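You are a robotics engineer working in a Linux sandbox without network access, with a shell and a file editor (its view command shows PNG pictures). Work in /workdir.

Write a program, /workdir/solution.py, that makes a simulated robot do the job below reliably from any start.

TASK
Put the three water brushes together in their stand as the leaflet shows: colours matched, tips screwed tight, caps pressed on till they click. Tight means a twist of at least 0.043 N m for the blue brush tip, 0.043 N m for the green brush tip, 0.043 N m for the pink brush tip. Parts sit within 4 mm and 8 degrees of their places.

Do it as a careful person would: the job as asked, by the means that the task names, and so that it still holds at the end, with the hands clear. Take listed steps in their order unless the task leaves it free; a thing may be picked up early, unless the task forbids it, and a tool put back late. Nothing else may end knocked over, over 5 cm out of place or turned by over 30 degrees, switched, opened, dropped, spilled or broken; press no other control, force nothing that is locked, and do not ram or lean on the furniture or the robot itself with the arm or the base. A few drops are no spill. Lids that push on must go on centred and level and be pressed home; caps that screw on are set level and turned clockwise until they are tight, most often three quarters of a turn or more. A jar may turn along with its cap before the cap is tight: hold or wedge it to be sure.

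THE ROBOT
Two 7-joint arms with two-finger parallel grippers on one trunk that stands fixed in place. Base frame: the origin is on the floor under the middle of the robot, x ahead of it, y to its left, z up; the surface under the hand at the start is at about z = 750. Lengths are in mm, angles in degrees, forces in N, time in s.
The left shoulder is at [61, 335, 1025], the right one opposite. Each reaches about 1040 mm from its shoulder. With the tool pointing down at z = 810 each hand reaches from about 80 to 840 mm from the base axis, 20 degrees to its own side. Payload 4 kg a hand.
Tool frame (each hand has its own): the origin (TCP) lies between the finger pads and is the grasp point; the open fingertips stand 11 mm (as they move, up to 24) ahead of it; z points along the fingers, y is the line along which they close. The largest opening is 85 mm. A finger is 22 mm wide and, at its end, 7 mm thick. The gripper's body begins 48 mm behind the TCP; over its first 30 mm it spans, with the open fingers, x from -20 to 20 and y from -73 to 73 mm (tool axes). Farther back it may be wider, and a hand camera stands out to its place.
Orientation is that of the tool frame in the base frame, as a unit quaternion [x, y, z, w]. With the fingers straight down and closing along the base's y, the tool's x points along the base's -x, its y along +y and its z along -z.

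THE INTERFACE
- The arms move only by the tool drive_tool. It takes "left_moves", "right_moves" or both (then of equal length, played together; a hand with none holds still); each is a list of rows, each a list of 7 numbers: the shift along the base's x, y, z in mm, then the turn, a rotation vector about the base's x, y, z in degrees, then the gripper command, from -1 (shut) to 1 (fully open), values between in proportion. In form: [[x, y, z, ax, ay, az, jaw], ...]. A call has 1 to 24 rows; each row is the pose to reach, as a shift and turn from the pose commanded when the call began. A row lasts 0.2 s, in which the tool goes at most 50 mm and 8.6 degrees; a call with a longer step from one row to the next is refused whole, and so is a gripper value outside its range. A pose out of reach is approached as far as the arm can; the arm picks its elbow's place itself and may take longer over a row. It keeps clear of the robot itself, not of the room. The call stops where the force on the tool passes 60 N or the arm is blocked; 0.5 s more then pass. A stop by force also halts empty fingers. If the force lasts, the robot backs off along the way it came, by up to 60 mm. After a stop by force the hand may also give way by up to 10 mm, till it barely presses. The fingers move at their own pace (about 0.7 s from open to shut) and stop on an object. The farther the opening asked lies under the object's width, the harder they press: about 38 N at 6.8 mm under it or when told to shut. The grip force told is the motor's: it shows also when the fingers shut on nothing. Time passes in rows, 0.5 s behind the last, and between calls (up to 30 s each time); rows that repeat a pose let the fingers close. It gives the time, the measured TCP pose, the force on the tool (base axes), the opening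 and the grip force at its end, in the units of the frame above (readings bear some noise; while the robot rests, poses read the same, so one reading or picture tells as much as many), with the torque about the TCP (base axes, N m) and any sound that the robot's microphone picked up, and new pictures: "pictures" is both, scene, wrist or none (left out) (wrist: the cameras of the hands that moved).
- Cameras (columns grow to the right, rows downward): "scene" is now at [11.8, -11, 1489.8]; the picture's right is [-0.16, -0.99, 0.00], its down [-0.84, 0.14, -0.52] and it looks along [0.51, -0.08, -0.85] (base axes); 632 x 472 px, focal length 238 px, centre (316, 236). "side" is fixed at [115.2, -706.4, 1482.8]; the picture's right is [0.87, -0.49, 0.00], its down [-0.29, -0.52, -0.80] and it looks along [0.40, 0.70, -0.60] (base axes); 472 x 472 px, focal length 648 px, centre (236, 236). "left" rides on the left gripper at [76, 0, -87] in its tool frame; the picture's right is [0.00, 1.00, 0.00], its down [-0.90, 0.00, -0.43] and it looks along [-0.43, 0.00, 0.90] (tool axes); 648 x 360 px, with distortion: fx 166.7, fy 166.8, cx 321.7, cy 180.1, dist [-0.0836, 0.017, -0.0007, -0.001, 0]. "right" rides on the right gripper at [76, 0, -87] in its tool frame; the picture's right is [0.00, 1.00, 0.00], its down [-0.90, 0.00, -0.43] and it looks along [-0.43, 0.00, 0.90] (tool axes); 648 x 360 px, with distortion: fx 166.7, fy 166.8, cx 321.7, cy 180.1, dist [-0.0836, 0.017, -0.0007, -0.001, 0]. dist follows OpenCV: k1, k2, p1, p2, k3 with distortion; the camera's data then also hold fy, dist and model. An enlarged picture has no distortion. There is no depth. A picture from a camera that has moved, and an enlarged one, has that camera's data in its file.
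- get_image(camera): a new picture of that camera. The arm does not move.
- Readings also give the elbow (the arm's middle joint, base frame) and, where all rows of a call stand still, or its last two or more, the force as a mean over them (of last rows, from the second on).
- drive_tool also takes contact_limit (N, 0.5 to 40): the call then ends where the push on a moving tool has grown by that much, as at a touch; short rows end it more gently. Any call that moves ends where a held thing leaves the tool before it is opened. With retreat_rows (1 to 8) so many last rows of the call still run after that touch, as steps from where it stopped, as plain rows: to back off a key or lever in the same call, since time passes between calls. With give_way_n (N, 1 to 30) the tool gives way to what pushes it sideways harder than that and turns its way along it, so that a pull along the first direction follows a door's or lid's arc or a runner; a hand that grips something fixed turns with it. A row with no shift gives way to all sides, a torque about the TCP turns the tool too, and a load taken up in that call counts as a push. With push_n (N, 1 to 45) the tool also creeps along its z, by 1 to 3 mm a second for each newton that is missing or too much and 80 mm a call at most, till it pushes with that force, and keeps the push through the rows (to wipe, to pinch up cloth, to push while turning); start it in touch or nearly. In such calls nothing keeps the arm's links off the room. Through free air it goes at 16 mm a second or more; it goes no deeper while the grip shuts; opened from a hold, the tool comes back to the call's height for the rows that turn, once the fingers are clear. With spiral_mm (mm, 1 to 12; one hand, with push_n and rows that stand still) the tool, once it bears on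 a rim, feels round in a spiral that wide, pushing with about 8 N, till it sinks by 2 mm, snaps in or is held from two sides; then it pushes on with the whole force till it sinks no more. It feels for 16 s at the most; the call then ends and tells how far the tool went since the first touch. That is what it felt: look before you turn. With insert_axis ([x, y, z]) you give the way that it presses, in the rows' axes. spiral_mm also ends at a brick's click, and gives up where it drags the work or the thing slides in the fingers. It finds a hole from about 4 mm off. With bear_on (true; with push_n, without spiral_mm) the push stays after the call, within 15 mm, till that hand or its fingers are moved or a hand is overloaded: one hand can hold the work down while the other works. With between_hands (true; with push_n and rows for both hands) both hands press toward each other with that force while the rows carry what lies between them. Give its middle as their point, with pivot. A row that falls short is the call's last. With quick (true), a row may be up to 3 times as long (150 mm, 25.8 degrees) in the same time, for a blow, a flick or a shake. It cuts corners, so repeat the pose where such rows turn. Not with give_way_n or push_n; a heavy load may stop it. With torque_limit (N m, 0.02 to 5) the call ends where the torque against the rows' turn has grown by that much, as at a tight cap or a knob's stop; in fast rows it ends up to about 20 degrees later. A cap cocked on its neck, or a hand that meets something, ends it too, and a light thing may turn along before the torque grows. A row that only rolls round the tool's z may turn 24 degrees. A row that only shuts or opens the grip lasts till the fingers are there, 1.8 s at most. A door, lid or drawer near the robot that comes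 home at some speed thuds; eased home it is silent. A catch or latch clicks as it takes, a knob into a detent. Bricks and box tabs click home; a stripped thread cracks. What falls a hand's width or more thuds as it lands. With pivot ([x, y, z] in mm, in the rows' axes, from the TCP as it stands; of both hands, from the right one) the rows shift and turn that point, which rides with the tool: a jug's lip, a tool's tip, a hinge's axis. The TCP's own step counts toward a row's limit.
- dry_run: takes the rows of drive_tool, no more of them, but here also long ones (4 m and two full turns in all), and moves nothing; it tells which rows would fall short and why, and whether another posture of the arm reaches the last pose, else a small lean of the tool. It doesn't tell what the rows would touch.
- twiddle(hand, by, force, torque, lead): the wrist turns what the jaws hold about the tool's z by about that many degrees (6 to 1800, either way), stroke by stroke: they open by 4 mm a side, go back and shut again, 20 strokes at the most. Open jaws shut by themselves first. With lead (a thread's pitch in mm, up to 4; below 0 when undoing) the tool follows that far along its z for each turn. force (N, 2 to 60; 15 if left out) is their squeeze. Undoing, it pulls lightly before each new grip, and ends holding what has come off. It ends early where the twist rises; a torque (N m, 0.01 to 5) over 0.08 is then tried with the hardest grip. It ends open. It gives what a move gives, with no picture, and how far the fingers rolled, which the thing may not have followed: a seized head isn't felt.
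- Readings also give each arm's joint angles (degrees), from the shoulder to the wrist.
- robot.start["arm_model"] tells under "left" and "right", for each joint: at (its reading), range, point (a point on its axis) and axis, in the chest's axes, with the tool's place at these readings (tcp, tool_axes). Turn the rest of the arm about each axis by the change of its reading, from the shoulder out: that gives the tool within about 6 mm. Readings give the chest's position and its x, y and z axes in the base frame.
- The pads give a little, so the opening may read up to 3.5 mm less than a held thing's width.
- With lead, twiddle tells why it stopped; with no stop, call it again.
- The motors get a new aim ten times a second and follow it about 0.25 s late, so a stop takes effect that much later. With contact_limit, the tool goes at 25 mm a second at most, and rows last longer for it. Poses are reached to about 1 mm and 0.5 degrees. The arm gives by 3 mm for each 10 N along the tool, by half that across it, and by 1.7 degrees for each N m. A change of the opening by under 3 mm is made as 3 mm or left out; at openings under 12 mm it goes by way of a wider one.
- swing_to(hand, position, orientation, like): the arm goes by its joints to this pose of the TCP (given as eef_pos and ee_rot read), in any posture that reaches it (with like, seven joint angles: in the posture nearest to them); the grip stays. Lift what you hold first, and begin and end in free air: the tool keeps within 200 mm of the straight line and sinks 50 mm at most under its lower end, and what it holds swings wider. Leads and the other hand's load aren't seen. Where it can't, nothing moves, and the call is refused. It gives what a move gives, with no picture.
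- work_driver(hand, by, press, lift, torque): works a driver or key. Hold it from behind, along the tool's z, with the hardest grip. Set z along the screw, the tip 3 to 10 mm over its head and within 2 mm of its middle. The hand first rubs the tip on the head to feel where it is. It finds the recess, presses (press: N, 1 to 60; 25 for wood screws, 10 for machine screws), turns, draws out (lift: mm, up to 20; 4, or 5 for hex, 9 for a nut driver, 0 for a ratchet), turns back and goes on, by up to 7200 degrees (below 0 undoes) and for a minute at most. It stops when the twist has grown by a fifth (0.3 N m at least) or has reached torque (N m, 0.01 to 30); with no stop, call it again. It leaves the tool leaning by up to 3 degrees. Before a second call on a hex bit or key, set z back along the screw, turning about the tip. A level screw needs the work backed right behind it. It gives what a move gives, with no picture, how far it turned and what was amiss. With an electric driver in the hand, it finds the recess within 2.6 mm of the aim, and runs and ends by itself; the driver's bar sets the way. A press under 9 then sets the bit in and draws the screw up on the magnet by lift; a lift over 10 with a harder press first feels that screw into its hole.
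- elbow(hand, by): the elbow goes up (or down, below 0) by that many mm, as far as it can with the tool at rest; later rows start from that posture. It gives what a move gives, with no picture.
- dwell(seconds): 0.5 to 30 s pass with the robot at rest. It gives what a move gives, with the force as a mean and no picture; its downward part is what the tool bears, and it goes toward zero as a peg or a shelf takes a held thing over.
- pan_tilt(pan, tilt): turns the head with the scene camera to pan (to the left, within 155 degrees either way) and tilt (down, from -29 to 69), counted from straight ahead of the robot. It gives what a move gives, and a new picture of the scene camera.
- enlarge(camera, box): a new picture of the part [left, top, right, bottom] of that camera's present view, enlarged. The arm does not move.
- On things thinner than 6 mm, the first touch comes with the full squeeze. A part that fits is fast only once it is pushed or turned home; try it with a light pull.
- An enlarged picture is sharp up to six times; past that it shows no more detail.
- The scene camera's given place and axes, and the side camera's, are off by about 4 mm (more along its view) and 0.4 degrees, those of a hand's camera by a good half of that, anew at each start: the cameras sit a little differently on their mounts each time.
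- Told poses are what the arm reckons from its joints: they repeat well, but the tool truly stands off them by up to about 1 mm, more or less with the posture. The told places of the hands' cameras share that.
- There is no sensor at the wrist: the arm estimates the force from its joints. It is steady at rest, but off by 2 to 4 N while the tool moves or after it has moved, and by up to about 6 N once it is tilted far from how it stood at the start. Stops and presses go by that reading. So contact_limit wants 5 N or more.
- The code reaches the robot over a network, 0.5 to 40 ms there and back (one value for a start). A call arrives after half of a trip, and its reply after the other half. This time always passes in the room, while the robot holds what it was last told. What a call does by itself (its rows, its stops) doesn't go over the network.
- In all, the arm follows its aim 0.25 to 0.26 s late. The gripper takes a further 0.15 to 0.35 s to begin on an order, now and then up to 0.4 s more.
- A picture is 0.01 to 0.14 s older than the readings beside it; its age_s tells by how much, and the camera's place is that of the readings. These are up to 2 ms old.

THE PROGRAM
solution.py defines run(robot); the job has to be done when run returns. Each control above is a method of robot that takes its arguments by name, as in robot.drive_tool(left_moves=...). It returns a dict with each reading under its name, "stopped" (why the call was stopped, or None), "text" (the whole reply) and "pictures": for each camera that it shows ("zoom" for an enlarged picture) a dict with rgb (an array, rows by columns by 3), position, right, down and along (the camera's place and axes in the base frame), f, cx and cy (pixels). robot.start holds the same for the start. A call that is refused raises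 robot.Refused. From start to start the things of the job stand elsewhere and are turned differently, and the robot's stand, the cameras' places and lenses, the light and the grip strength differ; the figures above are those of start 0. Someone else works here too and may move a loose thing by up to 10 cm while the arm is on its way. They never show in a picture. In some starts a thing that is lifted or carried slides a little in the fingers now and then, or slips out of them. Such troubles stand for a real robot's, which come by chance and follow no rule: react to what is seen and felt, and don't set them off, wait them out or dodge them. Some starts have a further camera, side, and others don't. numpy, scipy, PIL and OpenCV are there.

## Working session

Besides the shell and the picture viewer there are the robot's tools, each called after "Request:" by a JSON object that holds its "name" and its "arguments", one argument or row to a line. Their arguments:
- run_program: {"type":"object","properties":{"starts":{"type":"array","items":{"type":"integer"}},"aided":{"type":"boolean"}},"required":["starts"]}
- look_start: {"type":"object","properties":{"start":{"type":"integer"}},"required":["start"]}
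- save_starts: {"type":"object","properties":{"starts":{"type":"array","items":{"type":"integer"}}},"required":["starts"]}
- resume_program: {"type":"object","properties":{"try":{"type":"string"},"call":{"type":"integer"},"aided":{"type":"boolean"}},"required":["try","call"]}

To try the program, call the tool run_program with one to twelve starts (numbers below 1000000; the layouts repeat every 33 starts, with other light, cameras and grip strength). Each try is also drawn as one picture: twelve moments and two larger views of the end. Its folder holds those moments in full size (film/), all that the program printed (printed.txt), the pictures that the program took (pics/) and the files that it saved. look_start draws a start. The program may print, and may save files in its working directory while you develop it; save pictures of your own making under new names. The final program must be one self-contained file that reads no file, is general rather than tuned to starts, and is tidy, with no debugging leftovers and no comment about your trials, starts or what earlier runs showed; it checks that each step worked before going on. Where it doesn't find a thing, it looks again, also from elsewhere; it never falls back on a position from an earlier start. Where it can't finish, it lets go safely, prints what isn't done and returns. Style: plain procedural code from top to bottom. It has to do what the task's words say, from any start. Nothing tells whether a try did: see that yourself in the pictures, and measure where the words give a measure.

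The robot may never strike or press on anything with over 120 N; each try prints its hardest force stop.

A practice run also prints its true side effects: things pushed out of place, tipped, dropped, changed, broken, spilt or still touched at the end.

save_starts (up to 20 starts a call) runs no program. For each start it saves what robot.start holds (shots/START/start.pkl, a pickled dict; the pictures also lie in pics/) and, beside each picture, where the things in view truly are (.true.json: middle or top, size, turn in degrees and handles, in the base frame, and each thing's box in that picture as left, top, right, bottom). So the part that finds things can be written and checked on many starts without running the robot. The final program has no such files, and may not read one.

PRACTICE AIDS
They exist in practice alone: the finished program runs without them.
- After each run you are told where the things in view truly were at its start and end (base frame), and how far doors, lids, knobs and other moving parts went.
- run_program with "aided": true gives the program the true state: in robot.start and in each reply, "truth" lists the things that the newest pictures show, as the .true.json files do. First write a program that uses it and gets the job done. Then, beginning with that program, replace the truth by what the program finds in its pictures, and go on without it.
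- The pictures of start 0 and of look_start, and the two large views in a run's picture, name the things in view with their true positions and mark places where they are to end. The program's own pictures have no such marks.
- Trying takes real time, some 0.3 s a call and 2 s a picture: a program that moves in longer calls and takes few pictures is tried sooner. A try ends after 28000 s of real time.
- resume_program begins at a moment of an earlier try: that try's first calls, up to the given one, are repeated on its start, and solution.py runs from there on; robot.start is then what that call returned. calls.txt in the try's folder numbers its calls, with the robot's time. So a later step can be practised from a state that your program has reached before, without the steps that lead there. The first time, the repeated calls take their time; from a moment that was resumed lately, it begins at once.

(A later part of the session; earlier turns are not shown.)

```bash
cd /workdir; cat dev/src/60_survey.py; cat dev/log.py; cat dev/v.py; cat dev/lib.py
```

```text
# ---------------------------------------------------------------- looking about

VIEWPOINTS = ((200, 0), (90, 220), (90, -220), (290, 200), (290, -200), (60, 0), (300, 0), (200, 380), (200, -380))


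def begin(robot):
    job = {"robot": robot, "now": {}, "heard": "", "held": {}, "parked": {}, "cameras": {},
           "table_z": TABLE_HEIGHT, "board": None, "stand": None, "parts": [], "mistaken": [], "fumbled": [],
           "turned": collections.Counter(), "clicked": set(), "random": np.random.default_rng(0),
           "faults": (Setback, ValueError, robot.Refused)}
    note(job, robot.start)
    job["arm"] = {hand: learn_arm(robot.start, hand) for hand in HANDS}
    job["aim"] = {hand: tool_pose(job, hand) for hand in HANDS}
    job["jaw"] = {hand: 1.0 for hand in HANDS}
    for name in HANDS + ("scene",):
        learn_camera(job, name, robot.start["pictures"][name])
    return job


def trusted(pictures, doubt=0.01):
    """The pictures, with another doubt (mm) about their camera's place."""
    return [picture | {"doubt": doubt} for picture in pictures]


def calibrate(job, hand):
    """Learns how far a hand's camera stands off its told place, from where it sees the open pads."""
    p, R = tool_pose(job, hand)
    pictures = trusted([look(job, hand, p + side * (FULL_OPENING / 2 + 3) * R[:, 1], 24) for side in (1, -1)])
    pads = thing("pads", p, R)
    fit(job, [leeway([pads], pictures, p, R, [3, 3, 3], [0.2, 0.2, 0.2])], 6)
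    if pads["match"] > 0.55:
        job["cameras"][hand]["error"] += (p - pads["p"]) @ camera_now(job, hand)[1]
    return pads["match"] > 0.55


def turn_head(job, point):
    camera = job["cameras"]["scene"]
    ray = point - camera["p"]
    reply = note(job, job["robot"].pan_tilt(pan=float(bearing(ray)), tilt=float(min(angle_between(ray, UP) - 90, 68))))
    camera["p"], camera["R"] = camera_pose(reply["pictures"]["scene"])
    return as_picture(job, "scene", reply["pictures"]["scene"])


def on_board(job, x, y):
    return job["board"]["p"] + job["board"]["R"] @ [x, y, 0]


def work_area(job):
    return np.array([on_board(job, x, y) for x in (-TABLE_RIM, 450) for y in (-420, 420)])


def around(job, point, half):
    return point + corners([-half, -half, 0], [half, half, 0]) @ job["board"]["R"].T


def nearer_first(job, point):
    """The hands, in the order of their fitness for work at a point."""
    out = {hand: joint_travel(joints(job, hand), job["parked"][hand]) > 8 for hand in HANDS}
    return sorted(HANDS, key=lambda hand: norm(point - job["arm"][hand]["points"][1]) - 80 * out[hand])


def bring_camera(job, point, far, part=None):
    """Takes a hand's camera to where it looks down on a point from about far mm; returns that hand."""
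    lean, way, spin, pitch, more = combinations((0, 15, 30), range(0, 360, 60), range(0, 360, 45), (0, 18), (0, 45, 100))
    rays = np.sin(np.radians(lean))[:, None] * heading(way) - np.cos(np.radians(lean))[:, None] * UP
    R = frame(rays, heading(spin)) @ turn(EY, pitch)
    p = point - (far + more)[:, None] * rays - R @ HAND_CAMERA
    sight = clearance(point - np.arange(40, 160, 20)[:, None] * rays[:, None], 0, standing_solids(job, part))
    cost = 1.2 * lean + 0.6 * more + 4 * np.maximum(20 - sight, 0) + job["random"].uniform(0, 15, len(p))
    keep = (lean > 0) | (way == 0)
    for hand in nearer_first(job, point):
        try:
            park(job, OTHER[hand])
            travel(job, hand, best_posture(job, hand, p[keep], R[keep], cost[keep]))
            return hand
        except Setback:
            continue
    raise Setback("no hand's camera can be brought over a place")


def find_board(job):
    for pan in (0, 45, -45, 90, -90):
        job["board"] = spot_board(job, turn_head(job, 480 * heading(pan) + job["table_z"] * UP))
        if job["board"] is not None:
            turn_head(job, work_area(job).mean(0))
            pictures = look_over(job, "scene", work_area(job), 4.5)
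            if fit_fixtures(job, [job["board"]], trusted(pictures), 10, 0, 12) > 0.25:
                return pictures
    raise Setback("the board was not found")


def find_stand(job, pictures):
    """Finds the stand anew, wherever it is now; what is in it has gone along."""
    pose, stand = spot_stand(job, pictures), job["stand"]
    if pose is None:
        return False
    if stand is None:
        stand = job["stand"] = thing("stand", *pose)
    R = pose[1] @ stand["R"].T
    for one in in_stand(job) + [stand]:
        one["p"], one["R"] = pose[0] + R @ (one["p"] - stand["p"]), R @ one["R"]
    return fit_fixtures(job, [stand], trusted(pictures), 5, 0, 4) > 0.3


def stand_stays(job, pictures):
    """Whether the stand's dots and barrels, as far as they are in sight, show their colours where they should."""
    stand, alike = job["stand"], []
    for picture in pictures:
        marks = [(stand["p"] + stand["R"] @ (SOCKETS[name] + DOT_OFFSET), name) for name in COLOURS]
        marks += [(middle(part) + 12 * UP + 16 * unit(picture["p"] - middle(part) - 12 * UP), part["colour"])
                  for part in in_stand(job) if part["kind"] == "barrel"]
        points = np.array([point for point, _ in marks])
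        pixels, depth = project(picture, points)
        shown = in_picture(picture, pixels, 6) & (depth > 30) & ~hidden(picture, points, known_things(job))
        colours = colours_at(picture["rgb"], pixels[None])[0]
        alike += [likeness(colours[i], marks[i][1]) > 0.25 for i in np.flatnonzero(shown)]
    return 2 * sum(alike) + 1 > len(alike)


def check_stand(job, pictures=()):
    """Finds the stand anew if it isn't seen in its place; tells whether it is, so that the work can go straight on."""
    if stand_stays(job, [*pictures, look(job, "scene", job["stand"]["p"], 125)]):
        return True
    if not find_stand(job, [look(job, "scene", job["stand"]["p"], 220)]):
        for hand in HANDS:
            park(job, hand)
        if not find_stand(job, look_over(job, "scene", work_area(job), 4.5)):
            hand = bring_camera(job, on_board(job, 200, 0), 300)
            if not find_stand(job, look_over(job, hand, around(job, on_board(job, 160, 0), 220), 2.6)):
                raise Setback("the stand was not found")
    return False


def missing(job):
    """Kind and colour of each part whose place isn't known."""
    wanted = [(kind, colour) for kind in ("barrel", "tip") for colour in COLOURS] + 3 * [("cap", None)]
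    for part in job["parts"]:
        wanted.remove((part["kind"], part["colour"]))
    return wanted


def add_parts(job, pictures, area):
    for kind, colour in dict.fromkeys(missing(job)):
        for part in spot_parts(job, pictures, kind, colour, 8 if kind == "cap" else 2, area):
            doubts = sum(name == name_of(part) and norm(point - middle(part)) < 25 for name, point in job["mistaken"])
            if (kind, colour) in missing(job) and not overlaps(job, part) and part["match"] > LEAST_MATCH[kind] + 0.1 * doubts:
                job["parts"].append(part)


def first_survey(job):
    """Finds the board and the stand, learns where the head's camera truly is, and spots the parts."""
    job["board"], job["stand"], job["parts"] = None, None, []
    for hand in HANDS:
        done = calibrate(job, hand)
        park(job, hand)
        if not done:
            calibrate(job, hand)
    far = find_board(job)
    find_stand(job, far)
    hand = bring_camera(job, on_board(job, 200, 0), 300)
    near = look_over(job, hand, np.array([on_board(job, x, y) for x in (-20, LEAFLET_FOOT) for y in (-260, 260)]), 2.6)
    fit_fixtures(job, [job["board"]], trusted(near), 10, 4, 14)
    if not find_stand(job, near):
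        raise Setback("the stand was not found")
    fit_fixtures(job, [job["board"], job["stand"]], trusted(near), 2, 1, 2)
    job["table_z"] = job["board"]["p"][2] - BOARD_THICKNESS
    doubted = trusted(far, 8.0)
    fixtures = [fixture_leeway(job, one, doubted, 0, 0) for one in (job["board"], job["stand"])]
    shift = fit(job, fixtures, 14)["shifts"][viewpoint(far[0])]
    job["cameras"]["scene"]["error"] += shift @ job["cameras"]["scene"]["R"]
    add_parts(job, [picture | {"p": picture["p"] + shift} for picture in far], work_area(job))
    add_parts(job, near, work_area(job))


def loose_part(job, kind, brush):
    """Of the known loose parts that a brush can use, the one nearest to the stand; or None."""
    parts = [part for part in loose(job) if part["kind"] == kind and part["colour"] in (None, brush)]
    return min(parts, key=lambda part: norm(middle(part) - job["stand"]["p"]), default=None)


def search_around(job, point, half):
    """Looks down on a place with a hand's camera, for the parts whose places aren't known."""
    hand = bring_camera(job, point, 120 + 0.75 * half)
    add_parts(job, look_over(job, hand, around(job, point, half), 2.6), around(job, point, half))


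def survey(job, kind, brush):
    """Looks for all loose parts anew, from one viewpoint after another, till it has one that a brush can use."""
    for hand in HANDS:
        park(job, hand)
    job["parts"] = all_but(job, loose(job))
    check_stand(job)
    add_parts(job, look_over(job, "scene", work_area(job), 4.5), work_area(job))
    places = [(on_board(job, x, y), 190) for x, y in VIEWPOINTS]
    places.insert(3, (job["stand"]["p"] + 6 * UP, 110))
    for point, half in places:
        if loose_part(job, kind, brush) is None:
            with contextlib.suppress(Setback):
                search_around(job, point, half)
    if loose_part(job, kind, brush) is None:
        job["mistaken"] = []
        raise Setback("it was not found")


def fit_around(job, part, pictures):
    """Fits a loose part and its neighbours; returns the job with the board as it is seen there."""
    near = [one for one in loose(job) if norm(middle(one) - middle(part)) < 110]
    local = job | {"board": job["board"].copy()}
    groups = [lying_leeway(one, pictures, 3.0) for one in near] + [fixture_leeway(local, local["board"], pictures, 0.7, 0.3)]
    fit(local, groups, 3.0)
    return local


def examine(job, part):
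    """Takes a close look at a loose part, to learn just how it lies; returns the picture."""
    kind, colour = part["kind"], part["colour"]
    hand = bring_camera(job, middle(part), 150, part)
    pictures = [look(job, hand, middle(part), 45 + length(part) / 4)]
    check_stand(job, pictures)
    centre, axis = part["p"] + BODY_MIDDLES[kind] * part["R"][:, 2], unit(part["R"][:, 2] * [1, 1, 0] + 1e-6)
    job["parts"] = all_but(job, [part])
    guesses = [guess for slide in ((0, 6, -6) if kind == "cap" else (0,))
               for guess in lying(job, kind, colour, pictures[0]["p"], centre + slide * axis, axis)]
    guesses += spot_parts(job, pictures, kind, colour, 1, around(job, centre, 25))
    best = best_guess(job, [part.copy()] + guesses, pictures, 4.0, 6)
    if best["match"] < LEAST_MATCH[kind]:
        job["mistaken"].append((name_of(part), middle(part)))
        raise Setback("the %s is not where it was seen" % name_of(part))
    part.update(best)
    job["parts"].append(part)
    add_parts(job, pictures, around(job, centre, 60))
    fit_around(job, part, pictures)
    return pictures[0]


# ======== dev logging (not part of the final program)
import sys, time, pickle, traceback, builtins
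np.set_printoptions(precision=1, suppress=True, linewidth=200)
LOG=open('log.txt','w',buffering=1); G={'calls':0,'truth':{}}
def L(*a): LOG.write('%6.1f c%-4d '%(G['job']['now']['time_s'] if 'job' in G else 0,G['calls'])+' '.join(str(x) for x in a)+'\n')
def print(*a): builtins.print(*a); L('PRINT',*a)
def err(part):
    c=[t for t in G.get('newest',[]) if part['kind'] in t['name'] and (part['colour'] or '') in t['name']]
    if not c: return ''
    m=part['p']-18*UP if part['kind']=='stand' else middle(part)
    t=min(c,key=lambda t:norm(m-t['centre']))
    return 'err%s tilt %.0f/%s'%(m-t['centre'],angle_between(part['R'][:,2],UP),t['tilt'])
class Spy:
    def __init__(s,r): s.r=r; s.start=r.start; s.Refused=r.Refused
    def __getattr__(s,n):
        f=getattr(s.r,n)
        def g(**k):
            G['calls']+=1
            try: r=f(**k)
            except s.r.Refused as e: G['calls']-=1; L('REFUSED',n,str(e)[:200],joints(G['job'],k['hand']) if 'hand' in k else '',np.array(k.get('like',0))); raise
            if r.get('truth'): G['newest']=r['truth']
            if n=='twiddle': L('twiddle',r.get('fingers rolled'),r.get('strokes'),r['stopped'],r[k['hand']+'_eef_pos'],r[k['hand']+'_width'])
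            elif r.get('stopped') or r.get('heard') or 'push_n' in k:
                h=k.get('hand') or ('left' if 'left_moves' in k else 'right'); L('  ',n,k.get('push_n',''),(r.get('stopped') or '').replace('the force on the tool changed by as much as was asked; the commanded pose now lies on the row\'s line, as far along as the tool got','touch'),r.get('heard') or '',r[h+'_eef_pos'],r[h+'_force'],r[h+'_width'])
            return r
        return g
def wrap(name,after):
    f=globals()[name]
    def g(*a,**k):
        try: r=f(*a,**k)
        except Setback as e:
            if not getattr(e,'seen',0):
                e.seen=1; L(name,'SETBACK',e); dump('fail',a[0]|{'failed':[x for x in a if isinstance(x,dict) and 'kind' in x]},pictures=G['pics'])
            raise
        after(r,*a,**k); return r
    globals()[name]=g
def _begin(r,*a): G['job']=r
wrap('begin',_begin)
def dump(tag,job,**k):
    slim=lambda v: [p|{'rgb':np.clip(p['rgb'],0,255).astype('u1')} for p in v]
    pickle.dump(({a:b for a,b in job.items() if a not in ('robot','faults')},{a:slim(b) for a,b in k.items()},G.get('newest')),open('%04d_%s.pkl'%(G['calls'],tag),'wb'))
wrap('first_survey',lambda r,job: (L('survey missing',missing(job),'board z %.1f'%job['board']['p'][2],err(job['stand'])),dump('survey',job)))
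wrap('survey',lambda r,job,k,b: L('re-survey missing',missing(job)))
wrap('examine',lambda r,job,p: (L('examine',name_of(p),'%.2f'%p['match'],err(p)),dump('examine',job,pictures=[r])))
wrap('plan_pick',lambda pl,job,p,*a,**k: L('plan',name_of(p),'NONE' if pl is None else '%s t%d r%d f%d s%d b%.1f o%d %d'%(pl['hand'],pl['tilt'],pl['roll'],pl['flip'],pl['spot'],pl['bite'],pl['opening']-WIDTHS[p['kind']],pl['total'])))
wrap('fit_around',lambda r,job,p,pics: len(pics)>1 and L(' second look',name_of(p),'%.2f'%p['match'],err(p),G['shifts'][viewpoint(pics[0])]))
wrap('take',lambda h,job,p,*a: L('taken',name_of(p),'w',job['now'][h+'_width'],'f',job['now'][h+'_grip_force'],p['grip_p'],p['grip_R'][:,2]*10))
_fit=fit
def fit(job,groups,*a,**k):
    r=_fit(job,groups,*a,**k); G['found']=r['found']; G['shifts']=r['shifts']; G['groups']=groups; return r
G['pics']=[]
wrap('as_picture',lambda r,*a: G.update(pics=G['pics'][-5:]+[r]))
wrap('revised_grip',lambda pl,job,p,plan: L(' revised t%d r%d f%d s%d b%.1f o%d'%(pl['tilt'],pl['roll'],pl['flip'],pl['spot'],pl['bite'],pl['opening']-WIDTHS[p['kind']])))
def _watch(_,job,h,b,r,earlier=(),**k):
    p=job['held'][h]; t=G['groups'][-1]['things'][0]
    L(' watch m %.2f %.2f'%(p['match'],t['match']),'off',p['p']-seat(job,p['kind'],b)[0],'grip',p['grip_p'],p['grip_R'][:,2]*10,err(p),'| tgt',err(t),'scene',G['shifts'][viewpoint(r[1])],[sum(len(s['weights']) for s in G['found'] if s['picture'] is q and s['thing'] is o) for q in r for o in (p,t)])
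    dump('watch',job,pictures=r,earlier=earlier)
wrap('measure',_watch)
def _ss(r,job,pics):
    if not r: L(' stand stays',r,err(job['stand'])); dump('stand',job,pictures=pics)
wrap('stand_stays',_ss)
wrap('find_stand',lambda r,job,pics: L(' find stand',r,job['stand'] and ('%.2f'%job['stand']['match'],err(job['stand']))))
wrap('set_on',lambda r,job,h,b: L('set on',b))
wrap('lay_aside',lambda r,job,h: L('laid aside'))
wrap('check_brush',lambda r,job,h,b,*a: L(' check',b,['%.2f'%p['match'] for p in in_stand(job,b)],err(in_stand(job,b)[-1])))
wrap('do_step',lambda r,job,k,b,a: L('DONE',k,b))
wrap('plan_push',lambda pl,job,p: L('plan push',name_of(p),pl and (pl['hand'],pl['shift'],10*pl['R'][:,2])))
wrap('search_around',lambda r,job,p,h: L('searched',p,h,'missing',missing(job)))
wrap('look_on_brush',lambda r,job,k,b: L('look on brush',k,b,placed(job,k,b) is not None))
_recover=recover
def recover(job):
    e=sys.exc_info()[1]
    if not isinstance(e,Setback): L('EXC',traceback.format_exc()); builtins.print('EXC',traceback.format_exc()[-600:])
    _recover(job)
_run=run
def run(robot):
    t0=time.process_time()
    try: _run(Spy(robot))
    except Exception: L(traceback.format_exc()); raise
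    builtins.print('robot time %.0f, cpu %.0f, calls %d'%(G['job']['now']['time_s'],time.process_time()-t0,G['calls']))
# v.py dumpfile [k]: draws the pictures of a dump with the model outlines
import sys
exec(open('/workdir/dev/lib.py').read())
def load(fn):
    job,pics,truth=pickle.load(open(fn,'rb'))
    pics={k:[p|{'rgb':p['rgb'].astype('f4')} for p in v] for k,v in pics.items()}
    job['robot']=None; job.setdefault('fumbled',[])
    return job,pics,truth
if __name__=='__main__':
    ims=[]
    for fn in sys.argv[1:]:
        job,pics,truth=load(fn)
        for p in pics['pictures'][-2:]:
            ims.append(draw(p,things=job['parts'],job=job))
    mont(ims,2)
# dev helpers: exec'd on top of the concatenated sources
import glob,pickle,json,time,sys,os
src=''.join(open(f).read() for f in sorted(glob.glob('/workdir/dev/src/*.py')))
exec(compile(src,'/workdir/dev/all.py','exec')); open('/workdir/dev/all.py','w').write(src)
np.set_printoptions(precision=2,suppress=True,linewidth=200)
def offline_job(s):
    st=pickle.load(open(f'/workdir/shots/{s}/start.pkl','rb'))
    job=dict(robot=None,now={},held={},table_z=750.,board=None,stand=None,parts=[],cameras={},heard='',parked={})
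    note(job,st); job['arm']={h:learn_arm(st,h) for h in HANDS}
    for c in ('scene','left','right'): learn_camera(job,c,st['pictures'][c])
    return job
def loadshot(fn):
    d=json.load(open(fn[:-4]+'.json')); d['rgb']=cv2.imread(fn)[...,::-1].copy(); return d
def pic(job,cam,shot,balls=False):
    p=as_picture(job,cam,shot)
    if not balls: p['balls']=np.zeros((0,4))
    return p
def draw(picture,found=None,k=1,things=(),job=None):
    im=cv2.resize(np.clip(picture['rgb'],0,255).astype('u1'),None,fx=k,fy=k,interpolation=cv2.INTER_CUBIC)
    for s in found or []:
        if s['picture'] is picture:
            for px,w in zip(s['pixels'],s['weights']):
                q=(px+.5)*k-.5
                cv2.circle(im,(int(q[0]*16),int(q[1]*16)),12,(255,int(255*min(1,w*1.3)),0),-1,cv2.LINE_AA,4)
    for t in things:
        for so in shape(t['kind'],t['colour']):
            P,n=outline(picture,t,so,known_things(job) if job else [t])
            for px in project(picture,P)[0]:
                q=(px+.5)*k-.5; cv2.circle(im,(int(q[0]*16),int(q[1]*16)),12,(0,255,255),-1,cv2.LINE_AA,4)
    return im
def mont(ims,n,out='/workdir/dev/o.png',sc=1):
    h=max(i.shape[0] for i in ims);w=max(i.shape[1] for i in ims);R=(len(ims)+n-1)//n
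    M=np.zeros((R*h,n*w,3),np.uint8)
    for k,i in enumerate(ims): M[k//n*h:k//n*h+i.shape[0],k%n*w:k%n*w+i.shape[1]]=i
    if sc!=1: M=cv2.resize(M,None,fx=sc,fy=sc,interpolation=cv2.INTER_AREA)
    cv2.imwrite(out,M[...,::-1])
def text(im,t,y=14): cv2.putText(im,str(t),(3,y),0,.5,(255,255,0),1); return im
def loadjob(s,pat='runs/*_start%d/job.pkl'):
    job,views,T,truth=pickle.load(open(sorted(glob.glob(pat%s))[-1],'rb'))
    views=[(k,p|{'rgb':p['rgb'].astype('f4')}) for k,p in views]
    job['robot']=None; job.setdefault('fumbled',[])
    return job,views,truth
def true_of(part,truth):
    c=[t for t in truth if part['kind'] in t['name'] and (part['colour'] or '') in t['name']]
    return min(c,key=lambda t:norm(middle(part)-t['centre'])) if c else None
```

```bash
cd /workdir; cat dev/src/40_see.py
```

```text
# ---------------------------------------------------------------- pictures

HUES = {"blue": (-0.69, 0.72), "green": (-0.77, -0.64), "pink": (0.88, 0.47)}


def chroma(rgb):
    return np.log((rgb[..., [0, 2]] + 8) / (rgb[..., 1:2] + 8))


def likeness(rgb, paint):
    """How well colours go with a paint, from 0 to 1."""
    red, blue = np.moveaxis(chroma(rgb), -1, 0)
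    if paint in HUES:
        a, b = HUES[paint]
        value = (a * red + b * blue - 1.2 * np.abs(a * blue - b * red)) / 0.45
    elif paint == "wood":
        value = (red - blue - 0.04) / 0.2
    elif paint == "brown":
        value = np.minimum((red - 0.1) / 0.15, 1 - blue / 0.2)
    else:
        value = np.log(200 / (rgb.mean(-1) + 8)) / 1.8
    return np.clip(value, 0, 1)


def camera_pose(shot):
    return np.array(shot["position"], float), frame(np.array(shot["along"], float), np.array(shot["right"], float))


def learn_camera(job, name, shot):
    """Keeps a camera's lens, colour cast and place (a hand's camera: in the tool frame)."""
    p, R = camera_pose(shot)
    if name in HANDS:
        at, axes = tool_pose(job, name)
        p, R = (p - at) @ axes, axes.T @ R
    colours = shot["rgb"].reshape(-1, 3).astype(float)
    red, blue = np.median(chroma(colours[(colours.min(1) > 50) & (colours.max(1) < 250)]), 0)
    job["cameras"][name] = {"p": p, "R": R, "f": shot["f"], "c": np.array([shot["cx"], shot["cy"]]),
                            "dist": shot.get("dist", np.zeros(2))[:2], "size": np.array(shot["rgb"].shape[1::-1]),
                            "gains": np.exp([-red, 0, -blue]), "error": np.zeros(3)}


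def camera_now(job, name):
    camera = job["cameras"][name]
    at, axes = tool_pose(job, name) if name in HANDS else (np.zeros(3), np.eye(3))
    return at + axes @ camera["p"], axes @ camera["R"]


def robot_balls(job, eye):
    """Balls that cover what the robot hides from an eye."""
    balls = []
    for hand in HANDS:
        centres, radii = arm_balls(job["arm"][hand], joints(job, hand), hand_balls(job["now"][hand + "_width"], True))
        centres = centres[0]
        centres[10:] += tool_pose(job, hand)[0] - chain(job["arm"][hand], joints(job, hand))[0][0, 7]
        balls.append(np.c_[centres, radii + 14 * (radii > 40)])
    balls = np.concatenate(balls)
    return balls[norm(balls[:, :3] - eye) > balls[:, 3] + 20]


def as_picture(job, name, shot):
    camera = job["cameras"][name]
    p, R = camera_pose(shot)
    p = p + camera_now(job, name)[1] @ camera["error"]
    return {"camera": name, "time": job["now"]["time_s"], "p": p, "R": R,
            "f": shot["f"], "c": np.array([shot["cx"], shot["cy"]]) - 0.5,
            "rgb": cv2.GaussianBlur((shot["rgb"] * camera["gains"]).astype(np.float32), (0, 0), 0.7),
            "balls": robot_balls(job, p), "doubt": 0.3 if name in HANDS else 2.0}


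def raw_pixels(job, name, points):
    camera = job["cameras"][name]
    p, R = camera_now(job, name)
    rays = (points - p) @ R
    flat = rays[..., :2] / np.maximum(rays[..., 2:], 0.4 * norm(rays)[..., None])
    square = (flat ** 2).sum(-1, keepdims=True)
    return camera["c"] + camera["f"] * flat * (1 + camera["dist"][0] * square + camera["dist"][1] * square ** 2)


def enlarged(job, name, centre, zoom):
    size = job["cameras"][name]["size"]
    span = np.round(size / zoom)
    corner = np.clip(np.round(centre - span / 2), 0, size - span)
    reply = job["robot"].enlarge(camera=name, box=[int(v) for v in (*corner, *(corner + span))])
    return as_picture(job, name, reply["pictures"]["zoom"])


def look(job, name, points, margin):
    """The closest picture that shows the points, and margin mm round them."""
    pixels = raw_pixels(job, name, np.reshape(points, (-1, 1, 3)) + margin * np.r_[np.eye(3), -np.eye(3)]).reshape(-1, 2)
    zoom = (job["cameras"][name]["size"] / np.ptp(pixels, axis=0)).min()
    return enlarged(job, name, (pixels.min(0) + pixels.max(0)) / 2, np.clip(zoom, 1.6, 6))


def look_over(job, name, points, zoom):
    """Pictures that together show the area which the points span."""
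    size = job["cameras"][name]["size"]
    pixels = np.clip(raw_pixels(job, name, points), 0.12 * size * [name in HANDS, 0], size * [0.88 if name in HANDS else 1, 1])
    low, high, span = pixels.min(0), pixels.max(0), 0.92 * size / zoom
    counts = np.ceil((high - low) / span).astype(int).clip(1)
    shares = [(np.arange(count) + 0.5) / count for count in counts]
    return [enlarged(job, name, low + (high - low) * [u, v], zoom) for u in shares[0] for v in shares[1]]


def project(picture, points):
    """Pixels and depths of points."""
    rays = (points - picture["p"]) @ picture["R"]
    return picture["c"] + picture["f"] * rays[..., :2] / np.maximum(rays[..., 2:], 1.0), rays[..., 2]


def colours_at(image, pixels):
    pixels = pixels.astype(np.float32)
    return cv2.remap(image, pixels[..., 0], pixels[..., 1], cv2.INTER_LINEAR, borderMode=cv2.BORDER_REPLICATE)


def in_picture(picture, pixels, border=0.0):
    return ((pixels >= border) & (pixels <= np.array(picture["rgb"].shape[1::-1]) - 1 - border)).all(-1)


# ---------------------------------------------------------------- fitting outlines to pictures

def known_things(job):
    return [one for one in (job["board"], job["stand"]) if one is not None] + job["parts"]


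def behind_balls(eye, points, balls):
    rays = unit(points - eye)
    along = np.minimum(rays @ (balls[:, :3] - eye).T, norm(points - eye)[:, None]).clip(0)
    square = norm(balls[:, :3] - eye) ** 2 - 2 * along * (rays @ (balls[:, :3] - eye).T) + along ** 2
    return (square < balls[:, 3] ** 2).any(1)


def behind_piece(eye, points, one, solid):
    """Which points are hidden by a piece of a thing."""
    eye, points = (eye - one["p"]) @ one["R"], (points - one["p"]) @ one["R"]
    rays = unit(points - eye)
    near = norm(np.cross(rays, solid["centre"] - eye)) < solid["reach"]
    normals, offsets = solid["planes"][:, :3], solid["planes"][:, 3]
    start, end = normals @ eye + offsets, (points - rays)[near] @ normals.T + offsets
    share = start / np.where(np.abs(start - end) < 1e-9, 1e-9, start - end)
    enter = np.where(end < start, share, 0).max(1, initial=0)
    leave = np.where(end < start, 1, share).min(1, initial=1)
    near[near] = enter < leave
    return near


def hidden(picture, points, things, own=(None, None)):
    """Which points are hidden by the robot or by the things, but for one piece of a thing."""
    covered = behind_balls(picture["p"], points, picture["balls"])
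    for one in things:
        for solid in shape(one["kind"], one["colour"]):
            if one is not own[0] or solid is not own[1]:
                covered |= behind_piece(picture["p"], points, one, solid)
    return covered


def outline(picture, one, solid, others):
    """Points on the part of a piece's outline that is in sight, and the outline's normals in the picture."""
    points = one["p"] + solid["points"] @ one["R"].T
    pixels, depth = project(picture, points)
    if depth.min() < 10:
        lines = (points[:, None] + np.linspace(0, 1, 12)[:, None, None, None] * (points - points[:, None])).reshape(-1, 3)
        points = lines[project(picture, lines)[1] > 30]
        pixels, depth = project(picture, points)
    if len(points) < 4:
        return np.zeros((0, 3)), np.zeros((0, 2))
    first = cv2.convexHull(pixels.astype(np.float32), returnPoints=False)[:, 0]
    second = np.roll(first, -1)
    way = np.r_[0, np.cumsum(norm(pixels[second] - pixels[first]))]
    stops = np.arange(1.5, way[-1], 4.0)
    side = np.searchsorted(way, stops) - 1
    a, b, share = first[side], second[side], (stops - way[side]) / np.diff(way)[side]
    shown = in_picture(picture, pixels[a] + share[:, None] * (pixels[b] - pixels[a]), 4)
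    a, b, share = a[shown], b[shown], share[shown]
    share = share * depth[a] / (share * depth[a] + (1 - share) * depth[b])
    points = points[a] + share[:, None] * (points[b] - points[a])
    normals = unit(pixels[b] - pixels[a])[:, ::-1] * [1, -1]
    shown = ~hidden(picture, points, others, (one, solid)) | (one["kind"] == "pads")
    return points[shown], normals[shown]


def edges_across(picture, pixels, normals, paint, reach):
    """Offsets and strengths (0 to 1) of the edges that lie up to reach pixels off an outline."""
    steps = np.arange(-reach - 3, reach + 4.0)
    spots = pixels[:, None] + steps[:, None] * normals[:, None]
    along = 1.5 * normals[:, None, ::-1] * [1, -1]
    rgb = sum(colours_at(picture["rgb"], spots + side * along) for side in (-1, 0, 1)) / 3
    slope = norm(rgb[:, 3:-1] - rgb[:, 1:-3])
    before, peak, after = slope[:, :-2], slope[:, 1:-1], slope[:, 2:]
    offsets = steps[3:-3] + np.clip((before - after) / np.minimum(2 * (before - 2 * peak + after), -1e-6), -0.5, 0.5)
    contrast = peak / (rgb[:, 3:-3].mean(-1) + 25)
    strength = np.where((peak >= before) & (peak > after), contrast ** 2 / (contrast ** 2 + 0.06 ** 2), 0)
    if paint in ("white", "clear"):
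        return offsets, strength * np.clip(1.6 - 3 * norm(chroma(rgb[:, 1:-5])), 0.1, 1)
    alike = likeness(rgb, paint)
    return offsets, strength * np.clip(2.5 * (alike[:, :-6] - alike[:, 6:]), 0, 1)


def leeway(things, pictures, pivot, axes, shifts, turns):
    """Things that move as one in a fit: by about shifts (mm) along the axes and turns about them."""
    moves = np.zeros((6, 6))
    moves[:3, :3], moves[3:, 3:] = axes * shifts, axes * np.radians(turns)
    return {"things": things, "pictures": pictures, "pivot": np.array(pivot, float), "moves": moves,
            "poses": [(one["p"], one["R"]) for one in things], "amounts": np.zeros(6)}


def move_group(group, amounts):
    shift, swing = np.split(group["moves"] @ amounts, 2)
    R = Rotation.from_rotvec(swing).as_matrix()
    for one, (p0, R0) in zip(group["things"], group["poses"]):
        one["p"], one["R"] = group["pivot"] + shift + R @ (p0 - group["pivot"]), R @ R0
    group["amounts"] = amounts


def viewpoint(picture):
    """Pictures from one viewpoint share the error of their camera's place."""
    return picture["camera"], picture["time"] if picture["camera"] in HANDS else None


def sightings(job, groups, views, reach):
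    """For each piece in each picture: the edges near its outline, and how the outline moves with the unknowns."""
    fitted = [one for group in groups for one in group["things"]]
    things = fitted + [one for one in known_things(job) if not any(one is other for other in fitted)]
    found = []
    for g, group in enumerate(groups):
        for picture in group["pictures"]:
            k = 6 * len(groups) + 3 * views.index(viewpoint(picture))
            others = [one for one in things if one["state"] != "held" or picture["time"] == job["now"]["time_s"]]
            for one in group["things"]:
                for solid in shape(one["kind"], one["colour"]):
                    points, normals = outline(picture, one, solid, others) if solid["paint"] else ([], [])
                    if len(points) < 3:
                        continue
                    pixels, depth = project(picture, points)
                    scale = picture["f"] / np.median(depth)
                    pull = np.c_[picture["f"] * normals, -((pixels - picture["c"]) * normals).sum(1)] / depth[:, None]
                    pull = pull @ picture["R"].T
                    rates = np.zeros((len(points), 6 * len(groups) + 3 * len(views)))
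                    lever = points - group["pivot"] - group["moves"][:3] @ group["amounts"]
                    rates[:, 6 * g:6 * g + 6] = np.c_[pull, np.cross(lever, pull)] @ group["moves"]
                    rates[:, k:k + 3] = -pull * picture["doubt"]
                    offsets, strength = edges_across(picture, pixels, normals, solid["paint"], int(reach * scale) + 3)
                    found.append({"picture": picture, "thing": one, "paint": solid["paint"], "scale": scale,
                                  "rates": rates, "offsets": offsets, "strength": strength, "pixels": pixels})
    return found


def best_edges(seen, expected, width):
    """For each outline point the likeliest edge's offset, and its weight."""
    match = seen["strength"] * np.exp(-0.5 * ((seen["offsets"] - expected[:, None]) / width) ** 2)
    best = np.arange(len(match)), match.argmax(1)
    return seen["offsets"][best], match[best]


def settle(job, groups, reach):
    """Moves the groups, and the cameras a little, till their outlines lie on the edges that are within reach."""
    pictures = list({id(picture): picture for group in groups for picture in group["pictures"]}.values())
    places, views = [picture["p"] for picture in pictures], list(dict.fromkeys(map(viewpoint, pictures)))
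    unknowns = np.r_[np.concatenate([group["amounts"] for group in groups]), np.zeros(3 * len(views))]
    for widest, narrowest in ((reach, reach / 3), (reach / 2, 0.2), (0.4, 0.1)):
        found = sightings(job, groups, views, 1.5 * widest)
        step, swells = np.zeros(len(unknowns)), np.zeros(len(found))
        for width in np.geomspace(widest, narrowest, 6):
            stiffness, load, fitted = np.eye(len(unknowns)), -unknowns, []
            for seen, swell in zip(found, swells):
                rates = seen["rates"]
                offsets, weights = best_edges(seen, rates @ step + swell, 0.8 + width * seen["scale"])
                weights = weights / (1.5 + 0.5 * width * seen["scale"]) ** 2
                firmness = weights.sum() + 1 / (0.3 + 0.1 * seen["scale"]) ** 2
                mean_rate, mean_offset = weights @ rates / firmness, weights @ offsets / firmness
                stiffness = stiffness + (rates.T * weights) @ (rates - mean_rate)
                load = load + (rates.T * weights) @ (offsets - mean_offset)
                fitted.append((mean_rate, mean_offset))
            step = np.linalg.solve(stiffness, load)
            swells = [mean_offset - mean_rate @ step for mean_rate, mean_offset in fitted]
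        unknowns = unknowns + step
        for group, amounts in zip(groups, unknowns[:6 * len(groups)].reshape(-1, 6)):
            move_group(group, amounts)
        errors = dict(zip(views, unknowns[6 * len(groups):].reshape(-1, 3)))
        for picture, place in zip(pictures, places):
            picture["p"] = place + picture["doubt"] * errors[viewpoint(picture)]
    for seen, swell in zip(found, swells):
        seen["weights"] = best_edges(seen, seen["rates"] @ step + swell, 0.8 + 0.15 * seen["scale"])[1]
    for picture, place in zip(pictures, places):
        picture["p"] = place
    return {"amounts": [group["amounts"] for group in groups], "found": found,
            "shifts": {viewpoint(picture): picture["doubt"] * errors[viewpoint(picture)] for picture in pictures}}


def match_of(one, found):
    """The share of a thing's outline in sight that has an edge under it; a cap needs it at its white ends too."""
    def share(paints):
        weights = [seen["weights"] for seen in found if seen["thing"] is one and (paints is None or seen["paint"] in paints)]
        return np.concatenate(weights + [np.zeros(10 if paints is None else 3)]).mean()

    return (share(None) + 2 * min(share(None), share(["white"]))) / 3 if one["kind"] == "cap" else share(None)


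def fit(job, groups, reach=4.0, restarts=0, spread=0.4):
    """Fits the groups to their pictures, from afar and from near, and from more starts of the first group.

    Each thing gets its "match". The result's "shifts" tell how far each viewpoint seems to be off.
    """
    things, random, results = [one for group in groups for one in group["things"]], np.random.default_rng(0), []
    for n, far in enumerate([reach, reach / 3] + restarts * [reach / 2]):
        for group in groups:
            move_group(group, spread * random.normal(size=6) * (n > 1 and group is groups[0]))
        result = settle(job, groups, far)
        result["matches"] = [match_of(one, result["found"]) for one in things]
        results.append(result)
    best = max(results, key=lambda result: sum(result["matches"]) - 0.002 * np.sum(np.square(result["amounts"])))
    for group, amounts in zip(groups, best["amounts"]):
        move_group(group, amounts)
    for one, match in zip(things, best["matches"]):
        one["match"] = match
    return best
```

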